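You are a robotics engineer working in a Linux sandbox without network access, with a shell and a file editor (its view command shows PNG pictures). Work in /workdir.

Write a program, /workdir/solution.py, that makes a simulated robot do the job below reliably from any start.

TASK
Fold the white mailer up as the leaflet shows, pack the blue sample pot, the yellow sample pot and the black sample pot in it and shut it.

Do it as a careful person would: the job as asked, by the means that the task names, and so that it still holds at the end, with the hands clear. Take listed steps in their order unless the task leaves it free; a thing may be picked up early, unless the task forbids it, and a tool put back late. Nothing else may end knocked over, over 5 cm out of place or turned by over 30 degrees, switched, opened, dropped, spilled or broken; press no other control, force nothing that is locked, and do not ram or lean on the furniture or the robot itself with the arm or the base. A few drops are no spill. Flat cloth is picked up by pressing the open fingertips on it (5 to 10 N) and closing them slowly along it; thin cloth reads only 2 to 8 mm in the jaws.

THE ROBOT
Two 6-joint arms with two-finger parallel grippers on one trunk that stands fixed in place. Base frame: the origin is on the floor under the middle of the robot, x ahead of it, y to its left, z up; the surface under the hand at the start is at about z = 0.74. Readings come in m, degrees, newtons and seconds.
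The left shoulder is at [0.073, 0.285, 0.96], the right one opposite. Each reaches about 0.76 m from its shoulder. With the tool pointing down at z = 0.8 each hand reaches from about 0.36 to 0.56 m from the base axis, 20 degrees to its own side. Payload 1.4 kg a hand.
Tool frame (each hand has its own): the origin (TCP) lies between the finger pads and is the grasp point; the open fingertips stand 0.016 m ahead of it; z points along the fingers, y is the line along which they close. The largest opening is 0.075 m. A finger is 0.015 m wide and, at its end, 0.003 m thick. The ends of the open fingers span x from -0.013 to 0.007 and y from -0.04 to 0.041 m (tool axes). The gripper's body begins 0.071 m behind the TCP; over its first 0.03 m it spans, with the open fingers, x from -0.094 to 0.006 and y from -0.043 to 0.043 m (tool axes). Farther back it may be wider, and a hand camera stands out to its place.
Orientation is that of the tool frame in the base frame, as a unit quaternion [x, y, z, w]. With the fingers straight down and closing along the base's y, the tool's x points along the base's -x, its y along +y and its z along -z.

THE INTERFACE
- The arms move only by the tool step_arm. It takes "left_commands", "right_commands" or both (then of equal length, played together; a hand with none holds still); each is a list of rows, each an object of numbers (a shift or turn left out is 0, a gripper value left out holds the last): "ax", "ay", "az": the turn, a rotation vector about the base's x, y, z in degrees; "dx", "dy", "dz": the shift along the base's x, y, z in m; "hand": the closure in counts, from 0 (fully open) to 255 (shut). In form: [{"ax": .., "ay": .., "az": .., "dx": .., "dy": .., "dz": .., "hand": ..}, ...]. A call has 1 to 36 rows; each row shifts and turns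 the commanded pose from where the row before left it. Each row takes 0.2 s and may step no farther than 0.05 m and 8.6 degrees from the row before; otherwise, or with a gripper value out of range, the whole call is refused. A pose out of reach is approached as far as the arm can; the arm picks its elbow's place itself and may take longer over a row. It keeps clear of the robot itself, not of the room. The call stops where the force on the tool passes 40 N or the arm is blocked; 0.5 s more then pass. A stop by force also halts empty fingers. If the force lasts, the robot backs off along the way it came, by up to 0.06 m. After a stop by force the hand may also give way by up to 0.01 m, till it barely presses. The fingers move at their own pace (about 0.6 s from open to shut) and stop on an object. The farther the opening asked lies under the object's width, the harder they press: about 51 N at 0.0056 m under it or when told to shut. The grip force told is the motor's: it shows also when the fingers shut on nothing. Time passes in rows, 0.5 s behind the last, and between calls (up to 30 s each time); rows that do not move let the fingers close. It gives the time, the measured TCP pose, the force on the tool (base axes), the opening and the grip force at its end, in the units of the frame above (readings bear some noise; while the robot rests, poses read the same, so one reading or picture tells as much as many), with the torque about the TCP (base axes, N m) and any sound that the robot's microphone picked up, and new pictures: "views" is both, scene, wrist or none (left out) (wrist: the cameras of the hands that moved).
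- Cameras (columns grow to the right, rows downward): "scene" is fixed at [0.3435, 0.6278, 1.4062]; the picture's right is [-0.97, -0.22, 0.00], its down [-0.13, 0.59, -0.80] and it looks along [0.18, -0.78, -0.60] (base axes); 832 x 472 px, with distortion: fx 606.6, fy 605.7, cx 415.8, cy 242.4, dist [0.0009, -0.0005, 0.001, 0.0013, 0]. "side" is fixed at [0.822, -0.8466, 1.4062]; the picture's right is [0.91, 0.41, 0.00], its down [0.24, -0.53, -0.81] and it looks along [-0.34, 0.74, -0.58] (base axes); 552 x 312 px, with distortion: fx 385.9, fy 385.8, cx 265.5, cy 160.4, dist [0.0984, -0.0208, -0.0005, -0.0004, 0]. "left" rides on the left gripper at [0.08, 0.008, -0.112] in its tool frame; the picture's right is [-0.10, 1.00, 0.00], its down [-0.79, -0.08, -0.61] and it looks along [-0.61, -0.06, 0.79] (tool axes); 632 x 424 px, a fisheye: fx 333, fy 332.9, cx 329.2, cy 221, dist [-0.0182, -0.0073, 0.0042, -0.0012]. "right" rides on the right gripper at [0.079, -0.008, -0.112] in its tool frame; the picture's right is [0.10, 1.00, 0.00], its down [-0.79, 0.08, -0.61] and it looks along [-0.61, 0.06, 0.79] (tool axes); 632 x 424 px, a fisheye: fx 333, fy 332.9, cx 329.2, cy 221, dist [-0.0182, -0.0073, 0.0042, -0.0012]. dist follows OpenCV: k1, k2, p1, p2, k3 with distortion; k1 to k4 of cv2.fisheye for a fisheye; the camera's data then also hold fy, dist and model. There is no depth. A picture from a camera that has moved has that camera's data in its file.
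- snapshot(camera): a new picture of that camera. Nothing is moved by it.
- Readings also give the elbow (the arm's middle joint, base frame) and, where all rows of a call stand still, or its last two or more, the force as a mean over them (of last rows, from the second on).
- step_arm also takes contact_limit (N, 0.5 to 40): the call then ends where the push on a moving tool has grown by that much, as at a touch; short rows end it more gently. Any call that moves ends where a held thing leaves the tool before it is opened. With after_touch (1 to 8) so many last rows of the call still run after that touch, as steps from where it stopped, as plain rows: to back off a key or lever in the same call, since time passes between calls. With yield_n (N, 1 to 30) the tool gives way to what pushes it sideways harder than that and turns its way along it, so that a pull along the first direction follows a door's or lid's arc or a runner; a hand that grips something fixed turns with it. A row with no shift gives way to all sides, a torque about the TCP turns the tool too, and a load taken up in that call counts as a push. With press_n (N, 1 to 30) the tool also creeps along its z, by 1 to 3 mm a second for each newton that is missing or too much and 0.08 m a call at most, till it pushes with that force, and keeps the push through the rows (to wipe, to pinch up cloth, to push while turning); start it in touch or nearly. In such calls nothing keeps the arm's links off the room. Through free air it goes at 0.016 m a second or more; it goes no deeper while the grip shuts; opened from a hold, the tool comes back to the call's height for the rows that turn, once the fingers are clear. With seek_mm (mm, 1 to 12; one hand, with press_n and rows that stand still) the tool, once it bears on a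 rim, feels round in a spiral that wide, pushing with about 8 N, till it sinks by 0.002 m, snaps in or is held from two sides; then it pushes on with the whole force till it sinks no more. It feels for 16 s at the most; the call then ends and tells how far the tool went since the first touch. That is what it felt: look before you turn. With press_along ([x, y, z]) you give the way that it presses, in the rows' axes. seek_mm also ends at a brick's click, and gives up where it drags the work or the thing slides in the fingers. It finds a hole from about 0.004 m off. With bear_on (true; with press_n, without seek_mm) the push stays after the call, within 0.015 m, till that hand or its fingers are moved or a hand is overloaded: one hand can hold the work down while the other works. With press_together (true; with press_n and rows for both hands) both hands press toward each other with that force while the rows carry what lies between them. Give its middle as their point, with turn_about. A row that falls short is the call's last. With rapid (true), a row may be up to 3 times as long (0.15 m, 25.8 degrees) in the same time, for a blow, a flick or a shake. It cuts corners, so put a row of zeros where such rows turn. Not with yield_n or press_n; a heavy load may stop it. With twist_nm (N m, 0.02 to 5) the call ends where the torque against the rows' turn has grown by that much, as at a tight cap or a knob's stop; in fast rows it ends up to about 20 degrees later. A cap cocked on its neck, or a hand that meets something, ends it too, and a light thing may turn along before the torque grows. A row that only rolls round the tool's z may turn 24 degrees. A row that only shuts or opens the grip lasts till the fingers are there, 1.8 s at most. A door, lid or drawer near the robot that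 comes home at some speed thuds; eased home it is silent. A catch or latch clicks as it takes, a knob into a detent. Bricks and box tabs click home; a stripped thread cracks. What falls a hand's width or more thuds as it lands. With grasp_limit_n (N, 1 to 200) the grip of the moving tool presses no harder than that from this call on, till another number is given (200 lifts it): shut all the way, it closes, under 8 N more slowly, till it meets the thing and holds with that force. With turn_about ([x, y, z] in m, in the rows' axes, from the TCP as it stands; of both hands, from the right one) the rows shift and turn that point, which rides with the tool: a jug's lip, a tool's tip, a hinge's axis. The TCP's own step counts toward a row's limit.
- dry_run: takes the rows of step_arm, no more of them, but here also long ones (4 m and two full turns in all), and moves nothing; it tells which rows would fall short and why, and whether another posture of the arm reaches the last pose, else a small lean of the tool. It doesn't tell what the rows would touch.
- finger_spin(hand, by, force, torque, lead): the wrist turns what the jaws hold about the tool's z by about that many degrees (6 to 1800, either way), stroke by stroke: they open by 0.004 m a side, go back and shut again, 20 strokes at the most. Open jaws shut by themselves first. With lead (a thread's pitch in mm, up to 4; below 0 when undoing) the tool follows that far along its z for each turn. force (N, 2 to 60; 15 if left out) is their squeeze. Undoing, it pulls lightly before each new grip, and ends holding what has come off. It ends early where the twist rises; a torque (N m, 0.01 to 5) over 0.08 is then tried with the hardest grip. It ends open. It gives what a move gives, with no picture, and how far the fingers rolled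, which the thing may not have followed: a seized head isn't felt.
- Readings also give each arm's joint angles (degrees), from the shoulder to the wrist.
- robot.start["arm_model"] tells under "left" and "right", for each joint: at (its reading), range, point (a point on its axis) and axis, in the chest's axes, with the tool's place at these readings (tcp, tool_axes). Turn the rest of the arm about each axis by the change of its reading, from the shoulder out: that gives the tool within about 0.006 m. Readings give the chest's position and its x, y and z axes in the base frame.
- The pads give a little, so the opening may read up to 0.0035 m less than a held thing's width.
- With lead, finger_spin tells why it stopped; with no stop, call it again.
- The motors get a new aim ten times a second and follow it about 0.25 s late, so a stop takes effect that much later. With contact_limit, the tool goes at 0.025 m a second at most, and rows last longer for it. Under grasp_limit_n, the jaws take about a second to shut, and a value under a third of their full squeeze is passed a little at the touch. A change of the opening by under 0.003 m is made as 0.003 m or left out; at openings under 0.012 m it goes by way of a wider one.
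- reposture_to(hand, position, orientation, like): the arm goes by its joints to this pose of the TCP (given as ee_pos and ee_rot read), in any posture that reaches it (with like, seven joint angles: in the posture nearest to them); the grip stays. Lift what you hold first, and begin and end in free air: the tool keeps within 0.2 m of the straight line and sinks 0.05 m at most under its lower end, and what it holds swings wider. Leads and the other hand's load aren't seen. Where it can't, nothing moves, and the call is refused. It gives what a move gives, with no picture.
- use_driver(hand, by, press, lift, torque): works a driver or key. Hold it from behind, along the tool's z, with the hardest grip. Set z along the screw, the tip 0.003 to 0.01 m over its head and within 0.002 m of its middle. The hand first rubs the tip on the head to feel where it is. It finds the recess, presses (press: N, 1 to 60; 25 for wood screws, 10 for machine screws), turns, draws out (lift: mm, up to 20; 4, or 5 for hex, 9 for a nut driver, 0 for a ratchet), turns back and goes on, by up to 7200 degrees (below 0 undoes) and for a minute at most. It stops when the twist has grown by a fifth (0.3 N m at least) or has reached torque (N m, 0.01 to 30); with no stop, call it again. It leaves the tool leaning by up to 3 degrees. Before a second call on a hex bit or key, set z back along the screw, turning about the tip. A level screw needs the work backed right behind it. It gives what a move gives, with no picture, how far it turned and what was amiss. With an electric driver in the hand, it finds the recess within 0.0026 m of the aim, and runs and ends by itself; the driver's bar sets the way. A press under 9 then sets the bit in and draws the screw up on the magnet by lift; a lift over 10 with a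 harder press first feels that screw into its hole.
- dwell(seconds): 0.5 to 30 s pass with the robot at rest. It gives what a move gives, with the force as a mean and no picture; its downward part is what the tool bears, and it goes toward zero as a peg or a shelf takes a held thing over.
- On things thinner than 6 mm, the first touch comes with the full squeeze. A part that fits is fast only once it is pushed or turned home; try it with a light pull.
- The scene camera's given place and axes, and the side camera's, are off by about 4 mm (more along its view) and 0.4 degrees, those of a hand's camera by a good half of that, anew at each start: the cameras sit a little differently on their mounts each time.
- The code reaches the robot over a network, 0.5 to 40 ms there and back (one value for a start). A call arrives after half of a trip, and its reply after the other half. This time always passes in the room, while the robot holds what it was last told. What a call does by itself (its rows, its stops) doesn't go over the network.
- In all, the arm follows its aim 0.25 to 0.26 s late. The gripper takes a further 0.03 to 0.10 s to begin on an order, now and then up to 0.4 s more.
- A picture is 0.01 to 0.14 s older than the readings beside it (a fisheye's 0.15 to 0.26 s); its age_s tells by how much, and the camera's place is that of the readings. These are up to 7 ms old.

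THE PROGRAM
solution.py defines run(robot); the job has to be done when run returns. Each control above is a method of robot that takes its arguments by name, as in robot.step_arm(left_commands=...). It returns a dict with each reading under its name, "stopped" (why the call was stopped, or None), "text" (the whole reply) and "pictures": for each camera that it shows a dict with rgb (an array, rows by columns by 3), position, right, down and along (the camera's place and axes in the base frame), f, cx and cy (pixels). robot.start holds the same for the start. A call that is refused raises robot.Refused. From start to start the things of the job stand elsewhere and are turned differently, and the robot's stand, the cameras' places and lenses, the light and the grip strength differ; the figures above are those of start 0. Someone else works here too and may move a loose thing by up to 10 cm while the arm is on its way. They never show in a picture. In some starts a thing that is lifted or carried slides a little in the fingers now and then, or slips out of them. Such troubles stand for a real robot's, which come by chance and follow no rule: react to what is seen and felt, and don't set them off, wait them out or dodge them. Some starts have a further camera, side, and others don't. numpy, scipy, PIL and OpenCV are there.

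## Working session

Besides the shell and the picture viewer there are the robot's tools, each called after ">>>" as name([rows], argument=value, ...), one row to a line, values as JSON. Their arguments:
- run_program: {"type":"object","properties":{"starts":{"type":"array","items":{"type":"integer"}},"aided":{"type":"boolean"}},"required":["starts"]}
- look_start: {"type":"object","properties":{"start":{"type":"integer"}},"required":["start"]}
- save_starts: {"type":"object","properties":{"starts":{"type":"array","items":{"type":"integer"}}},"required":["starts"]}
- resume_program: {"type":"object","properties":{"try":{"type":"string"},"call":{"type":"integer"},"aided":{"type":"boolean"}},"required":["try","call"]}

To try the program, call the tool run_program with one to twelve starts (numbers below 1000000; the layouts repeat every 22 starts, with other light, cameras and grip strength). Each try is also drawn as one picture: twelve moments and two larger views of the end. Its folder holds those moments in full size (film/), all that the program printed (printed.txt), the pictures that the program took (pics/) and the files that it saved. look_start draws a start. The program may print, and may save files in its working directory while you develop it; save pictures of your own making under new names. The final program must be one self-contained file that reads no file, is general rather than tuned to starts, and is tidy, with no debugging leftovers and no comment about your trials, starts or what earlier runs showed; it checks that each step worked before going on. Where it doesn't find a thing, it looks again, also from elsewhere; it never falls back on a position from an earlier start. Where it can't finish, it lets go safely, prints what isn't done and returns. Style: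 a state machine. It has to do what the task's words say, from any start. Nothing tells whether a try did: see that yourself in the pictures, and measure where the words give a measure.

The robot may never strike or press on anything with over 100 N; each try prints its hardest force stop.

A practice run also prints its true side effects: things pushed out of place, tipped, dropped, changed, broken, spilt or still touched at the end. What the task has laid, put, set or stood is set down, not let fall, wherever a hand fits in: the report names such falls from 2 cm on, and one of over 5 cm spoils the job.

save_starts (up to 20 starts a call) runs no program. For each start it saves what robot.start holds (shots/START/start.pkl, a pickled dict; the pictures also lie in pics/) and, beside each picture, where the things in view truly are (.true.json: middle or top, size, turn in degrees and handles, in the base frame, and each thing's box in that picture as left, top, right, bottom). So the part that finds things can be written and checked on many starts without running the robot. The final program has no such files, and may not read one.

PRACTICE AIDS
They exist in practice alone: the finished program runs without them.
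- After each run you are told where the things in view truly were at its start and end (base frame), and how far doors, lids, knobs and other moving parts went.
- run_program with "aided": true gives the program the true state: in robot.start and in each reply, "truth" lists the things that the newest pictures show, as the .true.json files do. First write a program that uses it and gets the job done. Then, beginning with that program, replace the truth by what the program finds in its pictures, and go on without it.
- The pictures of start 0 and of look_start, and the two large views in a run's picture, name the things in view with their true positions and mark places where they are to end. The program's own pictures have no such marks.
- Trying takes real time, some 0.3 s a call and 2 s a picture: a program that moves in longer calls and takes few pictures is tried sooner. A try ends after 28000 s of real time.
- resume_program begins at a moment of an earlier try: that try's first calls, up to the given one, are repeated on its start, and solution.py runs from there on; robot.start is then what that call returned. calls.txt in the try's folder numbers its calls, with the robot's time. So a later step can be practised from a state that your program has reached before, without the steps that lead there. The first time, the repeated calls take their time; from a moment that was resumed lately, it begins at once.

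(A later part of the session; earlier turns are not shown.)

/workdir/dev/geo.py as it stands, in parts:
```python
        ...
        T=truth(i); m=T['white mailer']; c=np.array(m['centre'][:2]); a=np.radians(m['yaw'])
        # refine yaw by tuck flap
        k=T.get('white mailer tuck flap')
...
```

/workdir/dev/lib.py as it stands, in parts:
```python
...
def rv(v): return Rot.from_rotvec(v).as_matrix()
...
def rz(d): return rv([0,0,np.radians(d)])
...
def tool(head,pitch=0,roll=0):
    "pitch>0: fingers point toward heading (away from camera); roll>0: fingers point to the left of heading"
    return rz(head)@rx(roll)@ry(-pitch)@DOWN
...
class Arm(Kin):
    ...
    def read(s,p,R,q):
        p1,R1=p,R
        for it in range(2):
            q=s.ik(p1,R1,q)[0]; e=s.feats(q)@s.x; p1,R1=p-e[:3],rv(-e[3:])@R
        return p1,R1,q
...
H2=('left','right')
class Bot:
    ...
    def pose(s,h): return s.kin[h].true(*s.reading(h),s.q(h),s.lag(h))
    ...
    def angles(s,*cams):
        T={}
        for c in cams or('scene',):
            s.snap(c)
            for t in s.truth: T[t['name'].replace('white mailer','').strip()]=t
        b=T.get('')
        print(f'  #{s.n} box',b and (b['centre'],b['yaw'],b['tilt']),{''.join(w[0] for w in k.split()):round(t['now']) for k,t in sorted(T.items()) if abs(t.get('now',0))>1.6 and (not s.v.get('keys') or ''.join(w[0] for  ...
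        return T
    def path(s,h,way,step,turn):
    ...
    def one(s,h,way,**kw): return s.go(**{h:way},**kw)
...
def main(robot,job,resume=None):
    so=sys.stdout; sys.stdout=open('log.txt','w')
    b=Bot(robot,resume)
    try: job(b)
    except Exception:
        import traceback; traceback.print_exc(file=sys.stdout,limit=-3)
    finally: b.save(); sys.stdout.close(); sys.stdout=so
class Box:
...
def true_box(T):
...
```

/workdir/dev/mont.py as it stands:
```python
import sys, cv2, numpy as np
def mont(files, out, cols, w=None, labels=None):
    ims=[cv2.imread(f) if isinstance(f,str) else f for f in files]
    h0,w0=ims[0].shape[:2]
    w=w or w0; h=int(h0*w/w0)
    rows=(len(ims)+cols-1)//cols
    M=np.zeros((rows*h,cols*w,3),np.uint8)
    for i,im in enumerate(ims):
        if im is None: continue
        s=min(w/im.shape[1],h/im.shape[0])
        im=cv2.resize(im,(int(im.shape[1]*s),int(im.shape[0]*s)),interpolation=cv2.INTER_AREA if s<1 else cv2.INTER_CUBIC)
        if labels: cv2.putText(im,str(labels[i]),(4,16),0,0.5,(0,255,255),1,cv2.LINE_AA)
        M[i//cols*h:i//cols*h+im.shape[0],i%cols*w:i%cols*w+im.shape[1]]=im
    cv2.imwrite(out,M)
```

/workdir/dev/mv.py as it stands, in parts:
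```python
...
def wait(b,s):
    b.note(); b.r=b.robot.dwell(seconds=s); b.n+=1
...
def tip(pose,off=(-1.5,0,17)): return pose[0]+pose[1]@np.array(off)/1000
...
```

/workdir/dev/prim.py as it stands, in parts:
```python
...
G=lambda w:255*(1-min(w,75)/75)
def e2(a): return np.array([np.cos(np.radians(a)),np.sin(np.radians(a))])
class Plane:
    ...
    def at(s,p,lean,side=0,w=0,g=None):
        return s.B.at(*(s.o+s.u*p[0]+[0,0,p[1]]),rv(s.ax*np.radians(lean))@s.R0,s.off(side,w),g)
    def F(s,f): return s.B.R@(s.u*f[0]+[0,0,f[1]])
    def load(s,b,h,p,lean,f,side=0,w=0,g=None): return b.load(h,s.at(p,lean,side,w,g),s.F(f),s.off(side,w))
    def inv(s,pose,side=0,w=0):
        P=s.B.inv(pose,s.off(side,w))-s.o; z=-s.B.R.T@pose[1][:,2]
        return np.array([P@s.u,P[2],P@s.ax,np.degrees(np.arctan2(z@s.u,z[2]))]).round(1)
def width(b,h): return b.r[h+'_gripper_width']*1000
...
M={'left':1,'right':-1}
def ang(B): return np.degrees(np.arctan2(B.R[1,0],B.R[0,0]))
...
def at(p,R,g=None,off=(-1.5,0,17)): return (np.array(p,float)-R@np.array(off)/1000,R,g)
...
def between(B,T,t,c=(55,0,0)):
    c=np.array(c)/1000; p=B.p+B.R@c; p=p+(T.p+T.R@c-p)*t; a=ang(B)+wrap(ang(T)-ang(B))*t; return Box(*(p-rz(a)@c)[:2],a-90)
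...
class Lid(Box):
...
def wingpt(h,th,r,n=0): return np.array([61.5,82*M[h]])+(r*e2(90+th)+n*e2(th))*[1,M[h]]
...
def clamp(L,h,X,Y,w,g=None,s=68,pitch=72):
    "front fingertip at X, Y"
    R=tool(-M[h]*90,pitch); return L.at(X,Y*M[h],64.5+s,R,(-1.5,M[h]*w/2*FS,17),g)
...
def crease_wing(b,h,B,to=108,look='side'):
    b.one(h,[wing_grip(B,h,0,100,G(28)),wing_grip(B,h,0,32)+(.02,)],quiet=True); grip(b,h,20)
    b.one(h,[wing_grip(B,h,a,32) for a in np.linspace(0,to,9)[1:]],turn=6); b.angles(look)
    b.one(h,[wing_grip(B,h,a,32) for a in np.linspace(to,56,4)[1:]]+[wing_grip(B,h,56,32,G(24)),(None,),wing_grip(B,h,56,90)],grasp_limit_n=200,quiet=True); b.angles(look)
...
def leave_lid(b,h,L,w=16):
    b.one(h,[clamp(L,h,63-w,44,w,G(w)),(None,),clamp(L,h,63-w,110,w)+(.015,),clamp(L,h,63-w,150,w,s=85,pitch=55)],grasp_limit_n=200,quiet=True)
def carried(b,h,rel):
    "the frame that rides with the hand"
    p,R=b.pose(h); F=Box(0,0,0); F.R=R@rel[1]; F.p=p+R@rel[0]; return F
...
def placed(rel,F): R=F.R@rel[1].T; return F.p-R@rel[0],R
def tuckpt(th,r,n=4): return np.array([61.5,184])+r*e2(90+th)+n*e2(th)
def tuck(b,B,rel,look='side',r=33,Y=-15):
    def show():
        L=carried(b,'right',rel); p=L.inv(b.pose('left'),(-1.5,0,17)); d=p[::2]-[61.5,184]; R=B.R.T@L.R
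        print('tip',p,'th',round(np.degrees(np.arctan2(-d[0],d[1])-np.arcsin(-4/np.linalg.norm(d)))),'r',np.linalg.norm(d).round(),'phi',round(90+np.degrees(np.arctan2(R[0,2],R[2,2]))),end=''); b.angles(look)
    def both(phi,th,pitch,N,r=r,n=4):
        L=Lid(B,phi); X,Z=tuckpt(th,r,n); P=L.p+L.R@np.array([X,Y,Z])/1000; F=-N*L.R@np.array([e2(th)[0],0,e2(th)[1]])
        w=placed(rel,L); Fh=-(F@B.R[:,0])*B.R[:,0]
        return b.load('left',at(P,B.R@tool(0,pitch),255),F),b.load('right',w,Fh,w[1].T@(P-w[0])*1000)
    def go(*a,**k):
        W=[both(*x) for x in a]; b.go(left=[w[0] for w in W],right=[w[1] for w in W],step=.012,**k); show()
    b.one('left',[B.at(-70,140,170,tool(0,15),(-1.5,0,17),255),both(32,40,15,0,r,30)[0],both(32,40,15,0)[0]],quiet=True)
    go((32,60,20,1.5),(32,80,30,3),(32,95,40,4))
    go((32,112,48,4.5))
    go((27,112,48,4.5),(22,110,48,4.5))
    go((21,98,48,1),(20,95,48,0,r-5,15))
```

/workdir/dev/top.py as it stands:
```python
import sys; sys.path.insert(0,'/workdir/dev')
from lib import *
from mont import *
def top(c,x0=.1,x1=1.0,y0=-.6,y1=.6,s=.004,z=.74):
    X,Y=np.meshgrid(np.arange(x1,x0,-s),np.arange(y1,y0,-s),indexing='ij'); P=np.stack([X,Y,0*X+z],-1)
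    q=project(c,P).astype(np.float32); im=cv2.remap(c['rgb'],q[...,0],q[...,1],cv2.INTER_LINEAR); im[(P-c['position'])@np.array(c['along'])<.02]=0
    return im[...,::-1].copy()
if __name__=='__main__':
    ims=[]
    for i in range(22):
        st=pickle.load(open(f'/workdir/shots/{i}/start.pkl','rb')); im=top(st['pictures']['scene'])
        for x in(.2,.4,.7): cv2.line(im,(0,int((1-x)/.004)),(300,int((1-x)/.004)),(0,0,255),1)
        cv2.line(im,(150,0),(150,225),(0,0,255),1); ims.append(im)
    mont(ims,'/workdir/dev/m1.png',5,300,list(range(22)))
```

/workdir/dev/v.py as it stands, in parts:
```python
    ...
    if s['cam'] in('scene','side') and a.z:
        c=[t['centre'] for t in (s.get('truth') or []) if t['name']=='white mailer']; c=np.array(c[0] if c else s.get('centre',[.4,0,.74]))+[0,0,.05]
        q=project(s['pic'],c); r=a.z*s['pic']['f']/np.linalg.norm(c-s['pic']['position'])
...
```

View /workdir/dev/m1.png

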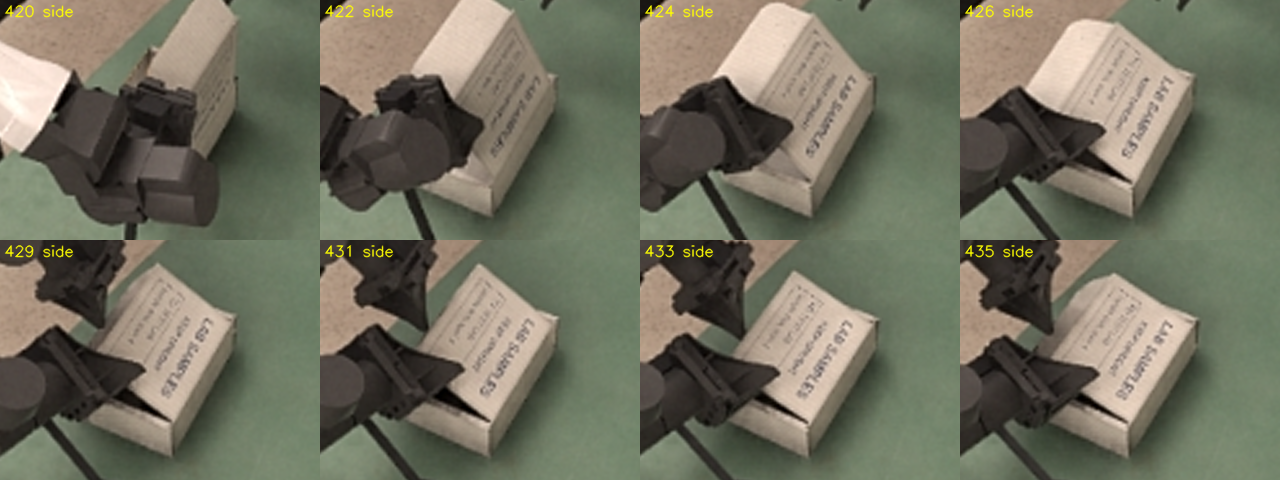

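```bash
cd /workdir; ls runs | tail -2; python3 dev/v.py -q -k side -c 2 -w 600 -z .12 -s="429,431,433,435"; python3 - <<'E'
import pickle,sys; sys.path.insert(0,'dev')
from prim import *
S=pickle.load(open('/workdir/runs/076_start4/shots.pkl','rb'))
for s in S[-4:]:
    T={t['name'].replace('white mailer','').strip():t for t in s['truth']}; B=true_box(s['truth']); B.p[2]=T['']['centre'][2]-.0015
    L=Lid(B,90-T['lid']['now']); print(s['n'],'L tip in lid frame',L.inv(s['pose']['left'],(-1.5,0,17)),'R',L.inv(s['pose']['right'],(-1.5,0,17)),T['tuck flap']['now'],B.inv((np.array(T['tuck flap']['pivot']),np.eye(3)),(0,0,0)),B.inv(s['pose']['left'],(-1.5,0,17)))
E
```

```text
075_start4
076_start4
/workdir/runs/076_start4
429 L tip in lid frame [ 23.2 -22.  188.6] R [ 57.7 -46.5 135.7] 82.6 [-42.9  -1.6 125.5] [-64.2 -22.   97.1]
431 L tip in lid frame [ 23.8 -21.1 182.6] R [ 58.5 -46.  136.1] 93.1 [-42.7  -1.5 124.5] [-58.9 -21.1  93.9]
433 L tip in lid frame [ 31.7 -26.6 184. ] R [ 57.9 -46.7 136.2] 93.3 [-51.8  -2.  107.5] [-60.4 -26.6  82.3]
435 L tip in lid frame [ 29.3 -26.6 201.1] R [ 59.1 -47.1 136. ] 60.4 [-52.7  -1.7 103.5] [-77.8 -26.6  81.2]
```

View /workdir/dev/m1.png

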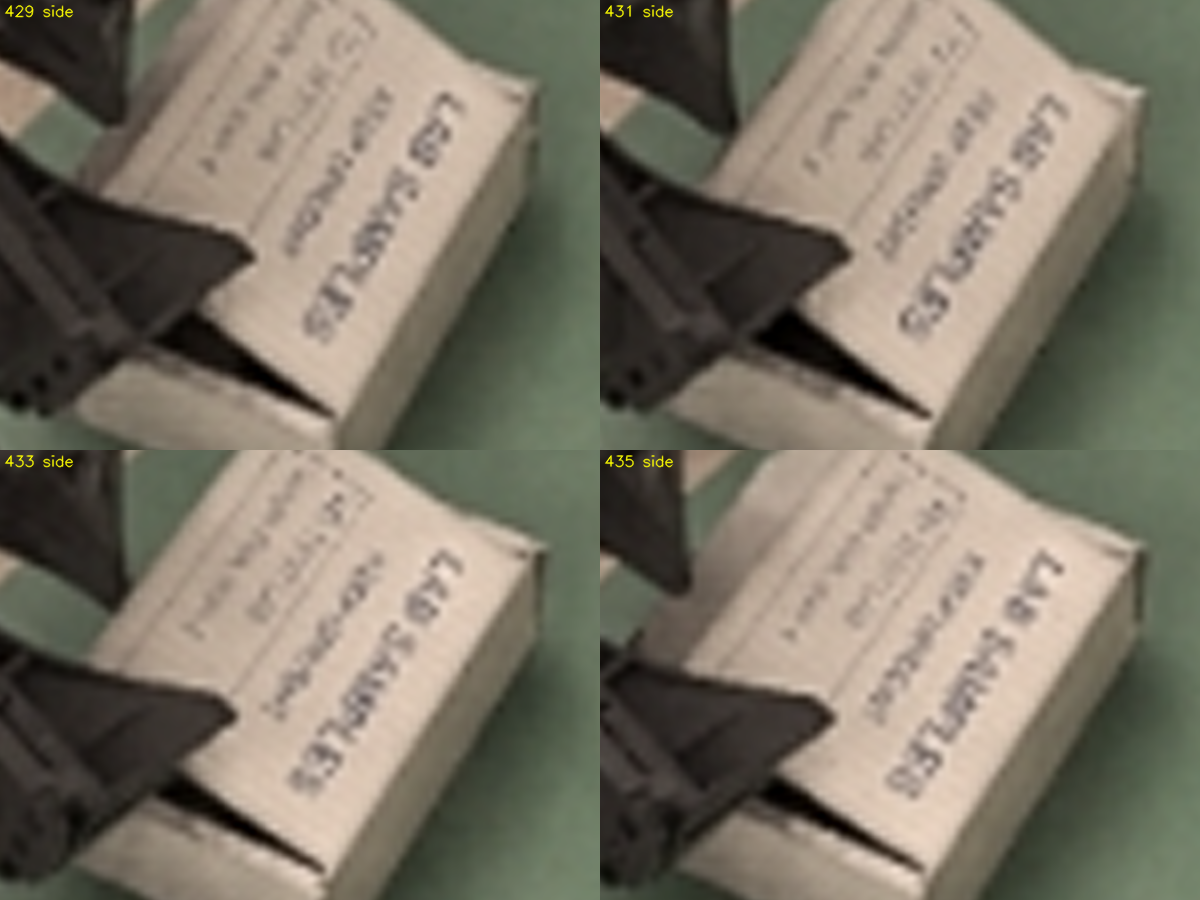

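```bash
cd /workdir; python3 - <<'E'
s=open('dev/prim.py').read()
s=s[:s.index('def tuck(b')]+'''def tuck(b,B,rel,look='side',r=34,Y=-15,to=122):
    bias=np.zeros(3)
    def show():
        L=carried(b,'right',rel); p=L.inv(b.pose('left'),(-1.5,0,17)); d=p[::2]-[61.5,184]; R=B.R.T@L.R
        print('tip',p,'th',round(np.degrees(np.arctan2(-d[0],d[1])+np.arcsin(3/np.linalg.norm(d)))),'r',np.linalg.norm(d).round(),'phi',round(90+np.degrees(np.arctan2(R[0,2],R[2,2]))),end=''); b.angles(look)
    def spot(L,th,r,n): X,Z=tuckpt(th,r,n); return L.p+L.R@np.array([X,Y,Z])/1000
    def both(phi,th,pitch,N,r=r,n=3):
        L=Lid(B,phi); P=spot(L,th,r,n); F=-N*L.R@np.array([e2(th)[0],0,e2(th)[1]])
        w=placed(rel,L); Fh=-(F@B.R[:,0])*B.R[:,0]
        return b.load('left',at(P+bias,B.R@tool(0,pitch),255),F),b.load('right',w,Fh,w[1].T@(P-w[0])*1000)
    def go(*a,fix=True):
        W=[both(*x) for x in a]; b.go(left=[w[0] for w in W],right=[w[1] for w in W],step=.012,quiet=True); show()
        if fix: e=spot(carried(b,'right',rel),a[-1][1],r,3)-tip(b.pose('left')); bias[:]+=e-(e@B.R[:,1])*B.R[:,1]
    b.one('left',[B.at(-70,140,170,tool(0,15),(-1.5,0,17),255),both(33,40,15,0,r,30)[0],both(33,40,15,0)[0]],quiet=True)
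    go((33,60,20,1.5),(33,80,30,3),(33,100,40,4.5))
    go((33,to,50,5)); go((33,to,50,5))
    go((27,to,50,5),(21,to-4,50,5),fix=False); bias[:]=0
    go((20,100,50,1),(20,95,50,0,r-5,18),fix=False)
def shut(b,B,rel,look='side',s=98,N=8,hold=15):
    h='left'; w=lambda phi,n=0,g=None:at(Lid(B,phi).at(63+n,0,64.5+s,np.eye(3),(0,0,0))[0],B.R@tool(0,15),g)
    b.go(left=[B.at(-75,0,125,tool(0,30),(-1.5,0,17)),w(20,15),w(20,2)+(.006,)],right=[placed(rel,Lid(B,20))]); b.angles(look)
    leave_lid(b,'right',carried(b,'right',rel),15); b.angles(look)
    b.one(h,[b.load(h,w(p),[0,0,-2]) for p in(15,10,5)],step=.005); b.angles(look)
    b.one(h,[b.load(h,w(0),[0,0,-N])],step=.005); b.angles(look); wait(b,hold)
    b.one(h,[w(0),w(0,20),w(0,70)],step=.01); b.angles(look); wait(b,10); b.angles(look,'scene')
'''
open('dev/prim.py','w').write(s)
E
cat > solution.py <<'E'
import sys; sys.path.insert(0,'/workdir/dev')
from prim import *
def run(robot): main(robot,job,resume=('076_start4',426))
def job(b):
    B=b.v['B']; rel=b.v['rel']; b.v['A']=None
    tuck(b,B,rel); B=b.v['B']=Lid(carried(b,'right',rel),160) if 0 else B
    shut(b,B,rel)
E
python3 dev/fake.py 4
```

```text
calls 451 ok#440/10 {'reach right': (3, 1, array([ 22.,  54., 131., -85.,  27., -81.]), array([ 0.439, -0.01 ,  0.831]))}
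```

```bash
cd /workdir; python3 - <<'E'
s=open('dev/prim.py').read()
s+='''def under(L):
    "the box below a lid frame"
    a=np.degrees(np.arctan2(L.R[1,1],L.R[0,1]))-90; c=L.p+L.R@[.0615,0,.0645]-rz(a)@[.0615,0,0]; return Box(c[0],c[1],a-90)
'''
s=s.replace("    h='left'; w=lambda phi,n=0,g=None:","    B=b.v['B']=under(carried(b,'right',rel)); print(B.p,ang(B)); h='left'; w=lambda phi,n=0,g=None:").replace(",right=[placed(rel,Lid(B,20))]); b.angles(look)","); b.angles(look)")
open('dev/prim.py','w').write(s)
E
python3 dev/fake.py 4
```

```text
calls 451 ok#440/10 {'reach right': (3, 1, array([ 22.,  54., 131., -85.,  27., -81.]), array([ 0.439, -0.01 ,  0.831]))}
```

>>> resume_program(try="076_start4", call=426, aided=true)

```text
start 4: the program ran to its end; ended at 710 s after 25 calls; force stops 0; side effects: none; picture: runs/077_start4/film.png
truly, at the start (base frame, m): white mailer middle [0.427, -0.021, 0.741], turned -105.0 degrees; blue sample pot middle [0.575, 0.373, 0.752], turned 164.0 degrees; white mailer inside top [0.431, -0.022, 0.743], turned -105.0 degrees; yellow sample pot middle [0.455, -0.353, 0.752], turned 140.0 degrees; black sample pot middle [0.515, -0.263, 0.752], turned 137.0 degrees; white mailer right inner wall middle [0.377, -0.209, 0.741], turned to 0.0 degrees (shut 90.0, open 0.0); white mailer right wall top middle [0.386, -0.176, 0.741], turned to 0.0 degrees (shut 90.0, open 0.0); white mailer left front ear middle [0.369, 0.116, 0.741], turned to -0.0 degrees (shut 90.0, open 0.0); white mailer right outer wall middle [0.395, -0.142, 0.741], turned to 0.0 degrees (shut 90.0, open 0.0); white mailer right front ear middle [0.308, -0.111, 0.741], turned to -0.0 degrees (shut 90.0, open 0.0); white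 mailer front wall middle [0.338, 0.003, 0.741], turned to 0.0 degrees (shut 90.0, open 0.0); white mailer right back ear middle [0.486, -0.158, 0.741], turned to 0.0 degrees (shut 90.0, open 0.0); white mailer left outer wall middle [0.459, 0.1, 0.741], turned to 0.0 degrees (shut 90.0, open 0.0); white mailer left wall top middle [0.468, 0.133, 0.741], turned to 0.0 degrees (shut 90.0, open 0.0); white mailer left inner wall middle [0.477, 0.166, 0.741], turned to 0.0 degrees (shut 90.0, open 0.0); white mailer back wall middle [0.517, -0.045, 0.741], turned to -0.0 degrees (shut 90.0, open 0.0)
truly, at the end (base frame, m): white mailer middle [0.456, 0.024, 0.741], turned -86.0 degrees; blue sample pot middle [0.575, 0.373, 0.752], turned 164.0 degrees; white mailer inside top [0.46, 0.025, 0.743], turned -86.0 degrees; yellow sample pot middle [0.455, -0.353, 0.752], turned 140.0 degrees; black sample pot middle [0.363, -0.425, 0.752], turned 110.0 degrees; white mailer right wall top middle [0.463, -0.066, 0.805], turned to 85.3 degrees (shut 90.0, open 0.0); white mailer right outer wall middle [0.463, -0.069, 0.773], turned to 89.6 degrees (shut 90.0, open 0.0); white mailer right inner wall middle [0.462, -0.062, 0.774], turned to 94.1 degrees (shut 90.0, open 0.0); white mailer right front ear middle [0.428, -0.068, 0.772], turned to 89.5 degrees (shut 90.0, open 0.0); white mailer right lid wing middle [0.462, -0.052, 0.779], turned to 103.3 degrees (shut 90.0, open 0.0); white mailer lid middle [0.456, 0.024, 0.802], turned to 91.2 degrees (shut 90.0, open 0.0); white mailer left wall top middle [0.449, 0.114, 0.805], turned to 86.6 degrees (shut 90.0, open 0.0); white mailer front wall middle [0.394, 0.02, 0.773], turned to 89.3 degrees (shut 90.0, open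 0.0); white mailer tuck flap middle [0.397, 0.02, 0.772], turned to 88.4 degrees (shut 90.0, open 0.0); white mailer left lid wing middle [0.451, 0.101, 0.779], turned to 103.1 degrees (shut 90.0, open 0.0); white mailer left inner wall middle [0.449, 0.11, 0.774], turned to 92.7 degrees (shut 90.0, open 0.0)
truly, parts that move: white mailer right inner wall turns from 90 (shut) to 0 (open) degrees: 0 at the start, 0 to 94.1 on the way, 94.1 at the end; white mailer right wall top turns from 90 (shut) to 0 (open) degrees: 0 at the start, 0 to 85.3 on the way, 85.3 at the end; white mailer left front ear turns from 90 (shut) to 0 (open) degrees: -0 at the start, -0 to -0 on the way, -0 at the end; white mailer right outer wall turns from 90 (shut) to 0 (open) degrees: 0 at the start, 0 to 89.6 on the way, 89.6 at the end; white mailer right front ear turns from 90 (shut) to 0 (open) degrees: -0 at the start, -0 to 89.5 on the way, 89.5 at the end; white mailer front wall turns from 90 (shut) to 0 (open) degrees: 0 at the start, 0 to 89.9 on the way, 89.3 at the end; white mailer right back ear turns from 90 (shut) to 0 (open) degrees: 0 at the start, 0 to 0 on the way, 0 at the end; white mailer left outer wall turns from 90 (shut) to 0 (open) degrees: 0 at the start, 0 to 89.6 on the way, 89.6 at the end
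```

```bash
cd /workdir; python3 dev/v.py -k side -c 4 -w 320 -z .16 -s="-8:"
```

```text
/workdir/runs/077_start4
tip [ 24.  -16.4 181.8] th 98 r 38.0 phi 32  #429 box ([0.443, 0.057, 0.743], -81.0, 1) {'llw': 103, 'l': 57, 'rlw': 172, 'tf': 89}
tip [ 28.6 -20.4 173.7] th 112 r 34.0 phi 31  #431 box ([0.45, 0.055, 0.741], -83.0, 0) {'llw': 103, 'l': 58, 'rlw': 172, 'tf': 103}
tip [ 30.1 -21.3 173.5] th 114 r 33.0 phi 31  #433 box ([0.452, 0.055, 0.741], -84.0, 0) {'llw': 103, 'l': 58, 'rlw': 172, 'tf': 105}
tip [ 25.1 -13.  172. ] th 113 r 38.0 phi 20  #435 box ([0.459, 0.053, 0.744], -85.0, 1) {'llw': 103, 'l': 69, 'rlw': 172, 'tf': 106}
tip [ 19.6 -14.  205.2] th 67 r 47.0 phi 19  #437 box ([0.457, 0.054, 0.744], -85.0, 2) {'llw': 103, 'l': 69, 'rlw': 172, 'tf': 103}
[0.4512 0.0496 0.74  ] 10.188341302270757
#438 l (-26 -1 108) e=(2 -1 5) F=(-0 1 1) w=0.0
  #439 box ([0.456, 0.054, 0.744], -85.0, 2) {'llw': 103, 'l': 69, 'rlw': 172, 'tf': 103}
  #441 box ([0.46, 0.02, 0.741], -86.0, 0) {'llw': 103, 'l': 68, 'rlw': 103, 'tf': 103}
#442 l (-32 -1 78) e=(5 -4 8) F=(-4 5 2) w=0.0
  #443 box ([0.46, 0.021, 0.741], -86.0, 0) {'llw': 103, 'l': 84, 'rlw': 103, 'tf': 95}
#444 l (-36 3 63) e=(12 -10 20) F=(1 1 7) w=0.0
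  #445 box ([0.456, 0.024, 0.741], -86.0, 0) {'llw': 103, 'l': 91, 'rlw': 103, 'tf': 88}
#447 l (-34 0 135) e=(1 0 -2) F=(0 -0 -1) w=0.0
  #448 box ([0.456, 0.024, 0.741], -86.0, 0) {'llw': 103, 'l': 91, 'rlw': 103, 'tf': 88}
  #451 box ([0.456, 0.024, 0.741], -86.0, 0) {'llw': 103, 'l': 91, 'rlw': 103, 'tf': 88}
```

View /workdir/dev/m1.png

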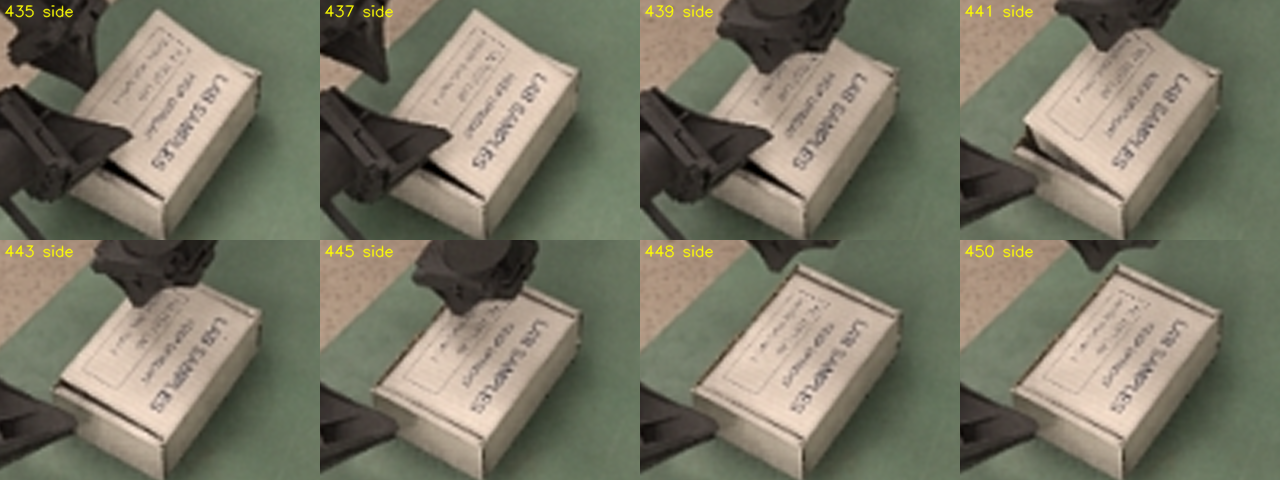

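```bash
cd /workdir; cat > solution.py <<'E'
import sys; sys.path.insert(0,'/workdir/dev')
from prim import *
def run(robot): main(robot,job,resume=('075_start4',399))
def job(b):
    B=b.v['B']; h='left'; b.v['A']=None; b.v['keys']=['llw']
    def w(th,W): X,Y=wingpt(h,th,38,1.5); return clamp(B,h,X,Y,W,G(W))
    def out():
        b.one(h,[w(150,24),w(130,42),w(105,58),w(80,64),w(65,64)],grasp_limit_n=200,quiet=True); print(b.r['time_s'],end=''); b.angles('scene')
    out()
    for t in(0,2,3,5,8):
        b.one(h,[w(90,62),w(110,56),w(130,42),w(150,24)],step=.01,quiet=True); t0=b.r['time_s']; b.one(h,[w(176,4)[:2]+(255,),(None,),(None,)],quiet=True); print(round(b.r['time_s']-t0,1),width(b,h),t,end=' ')
        if t: wait(b,t)
        out()
    wait(b,20); b.angles('scene')
E
python3 dev/fake.py 4
```

```text
calls 427 ok
```

>>> resume_program(try="075_start4", call=399, aided=true)

```text
start 4: the program ran to its end; ended at 691 s after 28 calls; force stops 0; side effects: sample box lid is still touched; sample box right dust is still touched; picture: runs/078_start4/film.png
truly, at the start (base frame, m): white mailer middle [0.427, -0.021, 0.741], turned -105.0 degrees; blue sample pot middle [0.575, 0.373, 0.752], turned 164.0 degrees; white mailer inside top [0.431, -0.022, 0.743], turned -105.0 degrees; yellow sample pot middle [0.455, -0.353, 0.752], turned 140.0 degrees; black sample pot middle [0.515, -0.263, 0.752], turned 137.0 degrees; white mailer right inner wall middle [0.377, -0.209, 0.741], turned to 0.0 degrees (shut 90.0, open 0.0); white mailer right wall top middle [0.386, -0.176, 0.741], turned to 0.0 degrees (shut 90.0, open 0.0); white mailer left front ear middle [0.369, 0.116, 0.741], turned to -0.0 degrees (shut 90.0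, open 0.0); white mailer right outer wall middle [0.395, -0.142, 0.741], turned to 0.0 degrees (shut 90.0, open 0.0); white mailer right front ear middle [0.308, -0.111, 0.741], turned to -0.0 degrees (shut 90.0, open 0.0); white mailer front wall middle [0.338, 0.003, 0.741], turned to 0.0 degrees (shut 90.0, open 0.0); white mailer right back ear middle [0.486, -0.158, 0.741], turned to 0.0 degrees (shut 90.0, open 0.0); white mailer left outer wall middle [0.459, 0.1, 0.741], turned to 0.0 degrees (shut 90.0, open 0.0); white mailer left wall top middle [0.468, 0.133, 0.741], turned to 0.0 degrees (shut 90.0, open 0.0); white mailer left inner wall middle [0.477, 0.166, 0.741], turned to 0.0 degrees (shut 90.0, open 0.0); white mailer back wall middle [0.517, -0.045, 0.741], turned to -0.0 degrees (shut 90.0, open 0.0)
truly, at the end (base frame, m): white mailer middle [0.386, 0.024, 0.742], turned -89.0 degrees; blue sample pot middle [0.575, 0.373, 0.752], turned 164.0 degrees; white mailer inside top [0.39, 0.024, 0.743], turned -89.0 degrees; yellow sample pot middle [0.455, -0.353, 0.752], turned 140.0 degrees; black sample pot middle [0.363, -0.425, 0.752], turned 110.0 degrees; white mailer right lid wing middle [0.449, -0.08, 0.866], turned to 0.6 degrees (shut 90.0, open 0.0); white mailer left lid wing middle [0.423, 0.102, 0.865], turned to 103.5 degrees (shut 90.0, open 0.0); white mailer lid middle [0.447, 0.026, 0.865], turned to 0.2 degrees (shut 90.0, open 0.0); white mailer right wall top middle [0.388, -0.066, 0.805], turned to 85.2 degrees (shut 90.0, open 0.0); white mailer left wall top middle [0.384, 0.115, 0.805], turned to 86.6 degrees (shut 90.0, open 0.0); white mailer right back ear middle [0.422, -0.065, 0.772], turned to 89.5 degrees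 (shut 90.0, open 0.0); white mailer tuck flap middle [0.428, 0.025, 0.945], turned to 43.8 degrees (shut 90.0, open 0.0); white mailer right inner wall middle [0.388, -0.062, 0.774], turned to 94.1 degrees (shut 90.0, open 0.0); white mailer left outer wall middle [0.384, 0.118, 0.773], turned to 89.6 degrees (shut 90.0, open 0.0); white mailer right outer wall middle [0.388, -0.069, 0.774], turned to 89.6 degrees (shut 90.0, open 0.0); white mailer left inner wall middle [0.384, 0.111, 0.774], turned to 92.8 degrees (shut 90.0, open 0.0)
truly, parts that move: white mailer right inner wall turns from 90 (shut) to 0 (open) degrees: 0 at the start, 0 to 94.1 on the way, 94.1 at the end; white mailer right wall top turns from 90 (shut) to 0 (open) degrees: 0 at the start, 0 to 85.3 on the way, 85.2 at the end; white mailer left front ear turns from 90 (shut) to 0 (open) degrees: -0 at the start, -0 to -0 on the way, -0 at the end; white mailer right outer wall turns from 90 (shut) to 0 (open) degrees: 0 at the start, 0 to 89.6 on the way, 89.6 at the end; white mailer right front ear turns from 90 (shut) to 0 (open) degrees: -0 at the start, -0 to -0 on the way, -0 at the end; white mailer front wall turns from 90 (shut) to 0 (open) degrees: 0 at the start, 0 to 89.9 on the way, 89.9 at the end; white mailer right back ear turns from 90 (shut) to 0 (open) degrees: 0 at the start, 0 to 89.5 on the way, 89.5 at the end; white mailer left outer wall turns from 90 (shut) to 0 (open) degrees: 0 at the start, 0 to 89.6 on the way, 89.6 at the end
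```

```bash
cd /workdir; cat runs/078*/log.txt
```

```text
626.5  #401 box ([0.383, 0.026, 0.742], -89.0, 0) {'llw': 82}
1.1 5.8999999999999995 0 631.3  #405 box ([0.383, 0.026, 0.742], -89.0, 0) {'llw': 88}
1.1 5.2 2 638.5  #410 box ([0.384, 0.024, 0.742], -89.0, 0) {'llw': 99}
1.2 5.6 3 646.8  #415 box ([0.384, 0.023, 0.742], -89.0, 0) {'llw': 103}
1.1 5.2 5 657.0  #420 box ([0.385, 0.023, 0.742], -89.0, 0) {'llw': 103}
1.2 5.2 8 670.3  #425 box ([0.387, 0.022, 0.742], -89.0, 0) {'llw': 104}
  #427 box ([0.386, 0.024, 0.742], -89.0, 0) {'llw': 104}
```

```bash
cd /workdir; python3 dev/top.py; tail -n +3 runs/044_start*/solution.py | head -20; tail -n +3 runs/045_start*/solution.py | head; ls shots/0/pics
```

```text
def run(robot): main(robot,job,resume=('043_start4',110))
def job(b):
    B=b.v['B']; h='right'; P=Plane(B,(0,-93.2),(0,-1),0,12)
    b.one(h,[P.at(link(40,12,110),42,-1,55,G(55)),P.at(link(29,16,85,14),45,-1,55),P.at(link(29,16,44,10),45,-1,55)]); b.angles(h)
    bias=np.zeros(2)
    for f,be,l,w,n in((40,20,45,55,4),(55,30,45,55,4),(70,45,42,55,4),(82,65,38,55,3),(88,85,30,55,2),(90,105,22,50,1.5),(90,125,15,44,1.5),(90,145,8,33,1.5),(90,162,3,22,1.5),(90,180,0,9,1.5),(90,180,0,3,1.5)):
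        p=link(f,be,44,n); b.one(h,[P.at(p+bias,l,-1,w,G(w))],step=.01,quiet=True); q=P.inv(b.pose(h),-1,width(b,h)); bias+=.7*(p-q[:2])
        print(f,be,p.round(),q,bias.round(),width(b,h),b.r[h+'_finger_force'],b.force(h),end=''); b.angles(h)
    b.one(h,[b.pose(h)+(G(40),),(None,),(None,)]); b.angles(h)
    b.one(h,[P.at((0,120),0,0,0)]); b.angles(h,'side')
def run(robot): main(robot,job,resume=('027_start4',83))
def job(b):
    park(b); carry(b,'right',[.515,-.263],[.36,-.42]); B=found(b)
    slide(b,'right',B,Box(.40,-.09,0)); B=found(b)
    h='right'; pl=lambda p:Plane(B,(-61.5,35),(-1,0),-90,p)
    pinch_up(b,h,pl(0),62.8); b.angles(h); B=found(b); P=pl(20)
    take(b,h,P,62.8,20); b.angles(h); stroke(b,h,P,46,95,47,12); b.angles(h); let(b,h,P,95,47,50); a=now(b.angles(h),'fw'); B=found(b); P=pl(20)
    b.one(h,[P.at(arc(a,47),90-a),P.at(arc(a,20),90-a)+(.01,),P.at(arc(a,20),90-a,g=255),(None,),(None,)]); b.angles(h)
    stroke(b,h,P,a,138,20,6,7); b.angles(h); wait(b,20); b.angles(h); let(b,h,P,138,20,80); b.one(h,[P.at(arc(80,110),10)]); b.angles(h,'side')
000_left.json
000_left.png
000_left.true.json
000_right.json
000_right.png
000_right.true.json
000_scene.json
000_scene.png
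000_scene.true.json
000_side.json
000_side.png
000_side.true.json
```

View /workdir/dev/m1.png

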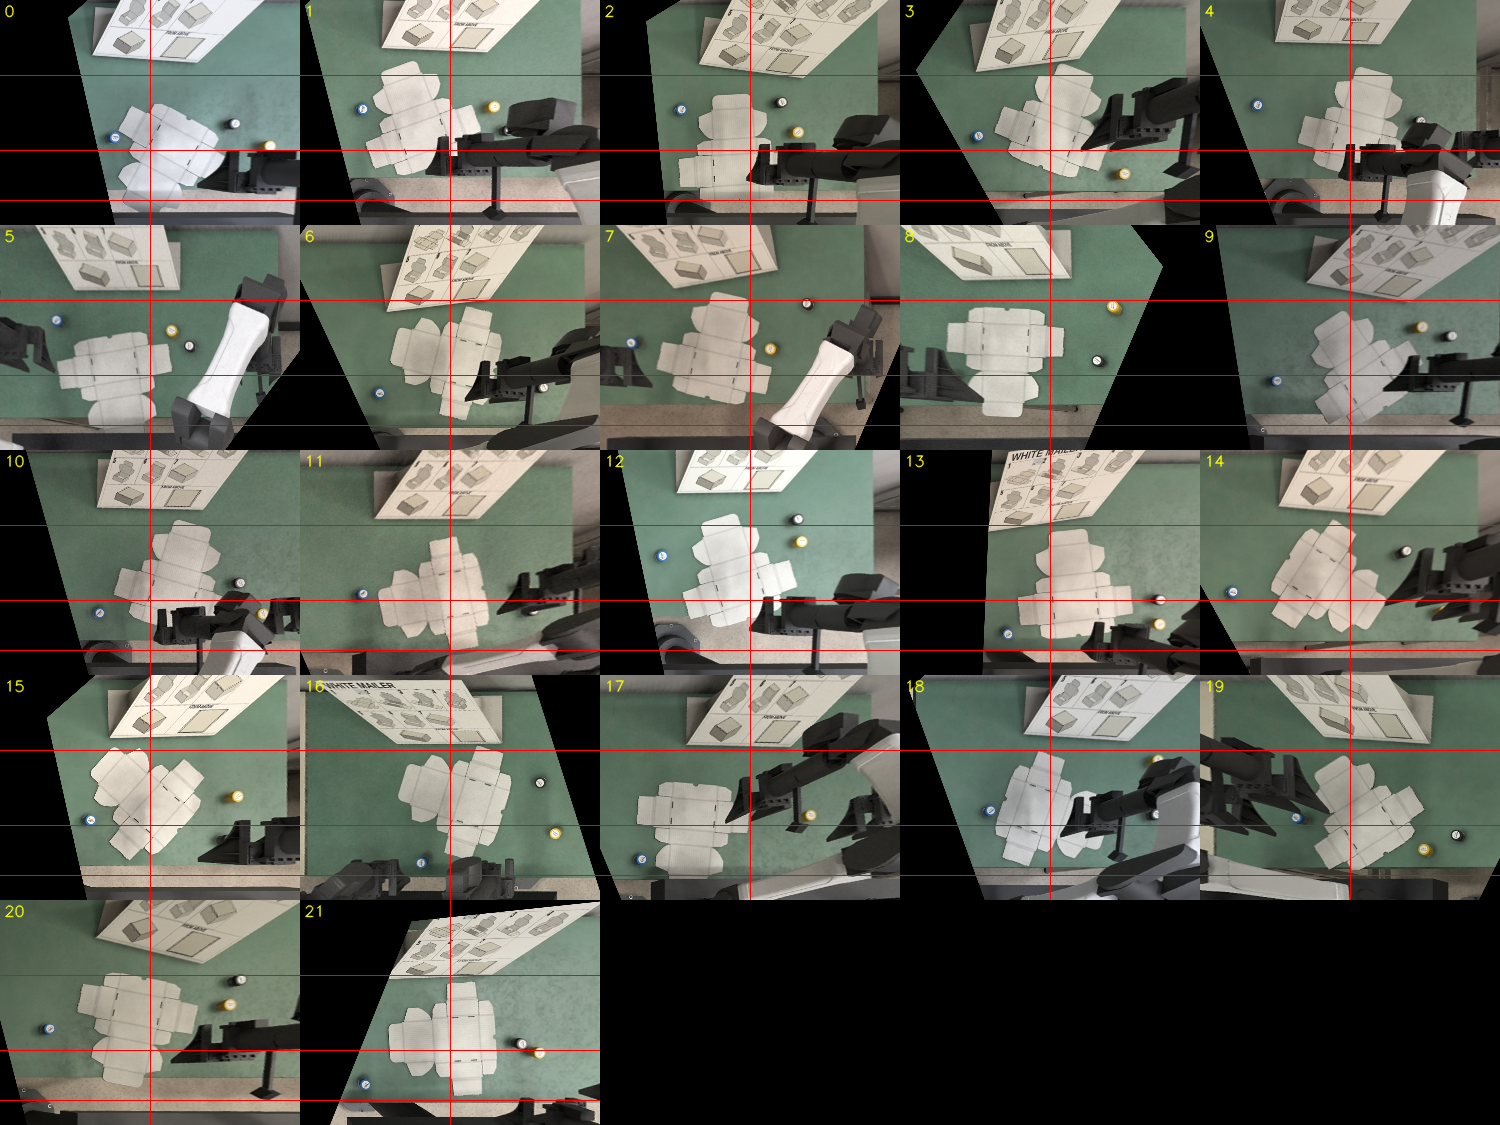

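```bash
cd /workdir; python3 - <<'E'
import pickle,glob,sys; sys.path.insert(0,'dev')
from mont import *
import collections
L=[]
for r in sorted(glob.glob('runs/0[5-7]*')):
    try: S=pickle.load(open(r+'/shots.pkl','rb'))
    except Exception: continue
    L+=[(r[5:8],s) for s in S if s['cam'] in('left','right')]
print(len(L),collections.Counter(r for r,s in L))
pick=[x for x in L if x[0] in('052','062','064')]; pick=pick[::max(1,len(pick)//6)][:6]
mont([s['pic']['rgb'][...,::-1].copy() for r,s in pick],'dev/m1.png',3,500,[f"{r} {s['n']}" for r,s in pick])
print({k:v for k,v in L[0][1]['pic'].items() if k!='rgb'})
E
```

```text
91 Counter({'061': 22, '053': 14, '050': 13, '051': 12, '062': 10, '054': 8, '052': 6, '064': 5, '055': 1})
{'position': array([ 0.273 , -0.1608,  0.866 ]), 'right': array([-0.0167,  0.9975, -0.068 ]), 'down': array([0.7552, 0.0572, 0.653 ]), 'along': array([ 0.6553, -0.0404, -0.7543]), 'f': 333.0, 'cx': 329.2, 'cy': 221.0, 'fy': 332.9, 'dist': array([-0.0182, -0.0073,  0.0042, -0.0012]), 'model': 'fisheye', 'age_s': 0.201}
```

View /workdir/dev/m1.png

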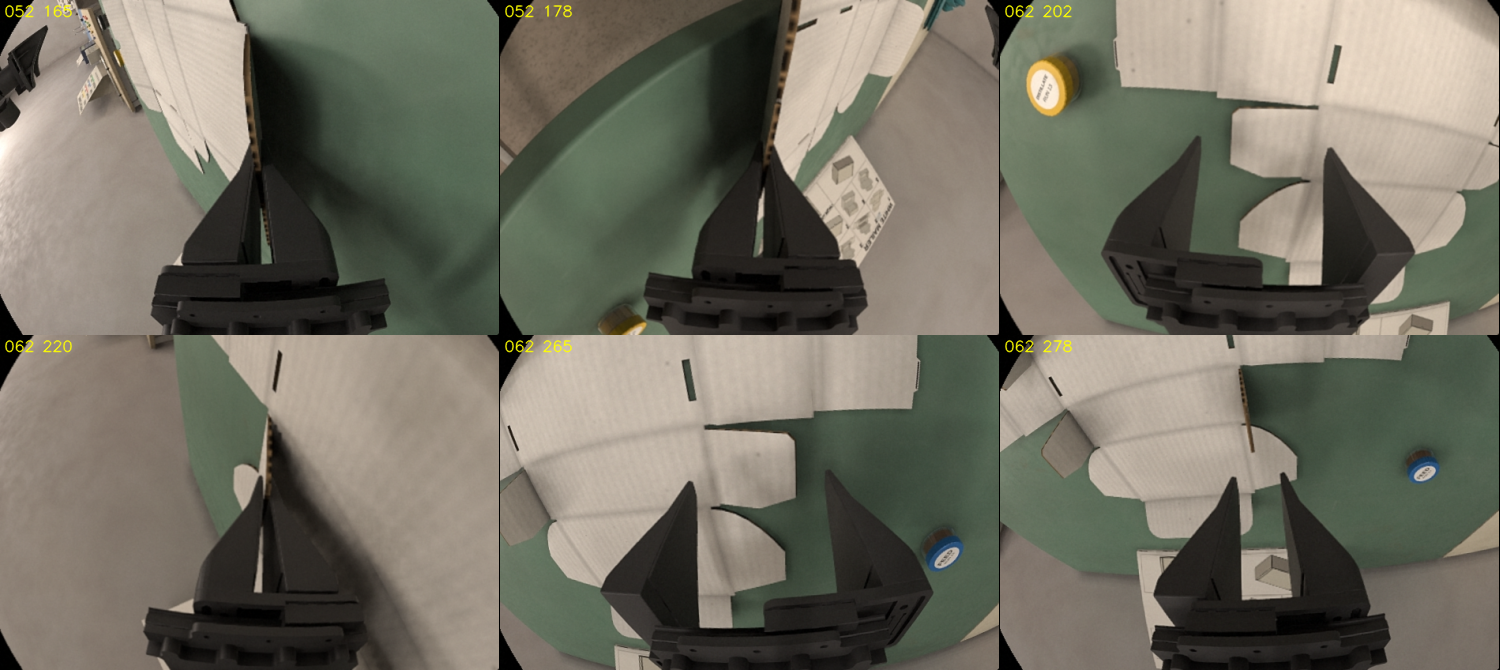

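```bash
cd /workdir; cat >> dev/prim.py <<'E'
def wedge_pose(L,h,th,r=28,s=82,pitch=78,W=None,n=1.5):
    X,Y=wingpt(h,th,r,n); W=W or 63-X; return clamp(L,h,X,Y*M[h],W,G(W),s,pitch)
def squeeze_wing(b,h,B,look='side',to=150):
    def w(th,r,W,N): return b.load(h,wedge_pose(B,h,th,r,W=W),B.R@(-N*np.r_[e2(th)*[1,M[h]],0]))
    b.one(h,[clamp(B,h,37,150,60,G(60),85,66),clamp(B,h,35,118,60,None,82,78)],quiet=True)
    b.one(h,[w(*a) for a in((56,33,60,0),(72,33,60,.5),(90,32,56,2),(108,31,50,2.5),(125,30,38,2.5),(138,29,None,1),(to,28,None,0))]+[(None,)],step=.008); b.angles(look)
def hold_at(B,h,phi,lim=40,tilt=0,to=150,lead=0):
    w=wedge_pose(Lid(B,phi),h,to); R=wedge_pose(Lid(B,max(phi-lead,lim)),h,to)[1]; R=rv(Lid(B,phi).R[:,2]*np.radians(tilt*M[h]))@R
    return at(tip(w),R)
E
cat > solution.py <<'E'
import sys; sys.path.insert(0,'/workdir/dev')
from prim import *
def run(robot): main(robot,job,resume=('075_start4',394))
def job(b):
    B=b.v['B']; h='right'; b.v['A']=None
    squeeze_wing(b,'left',B)
    b.one(h,[clamp(B,h,61.5-14,64,28,G(28)),(None,),clamp(B,h,61.5-14,160,28)],grasp_limit_n=200,quiet=True)
    crease_wing(b,h,B); squeeze_wing(b,h,B); T=Box(.43,.0,-90)
    b.go(**{h:[b.load(h,hold_at(between(B,T,t,(0,0,0)),h,90),[0,0,-1]) for t in(.5,1)] for h in H2},step=.012); b.angles('side'); B=b.v['B']=T
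    for ps in((80,70),(60,50),(42,34)):
        b.go(**{h:[b.load(h,hold_at(B,h,p,lead=6),Lid(B,p).R@[-1,0,-1]) for p in ps] for h in H2},turn=4); b.angles('side')
E
python3 dev/fake.py 4
```

```text
calls 415 ok
```

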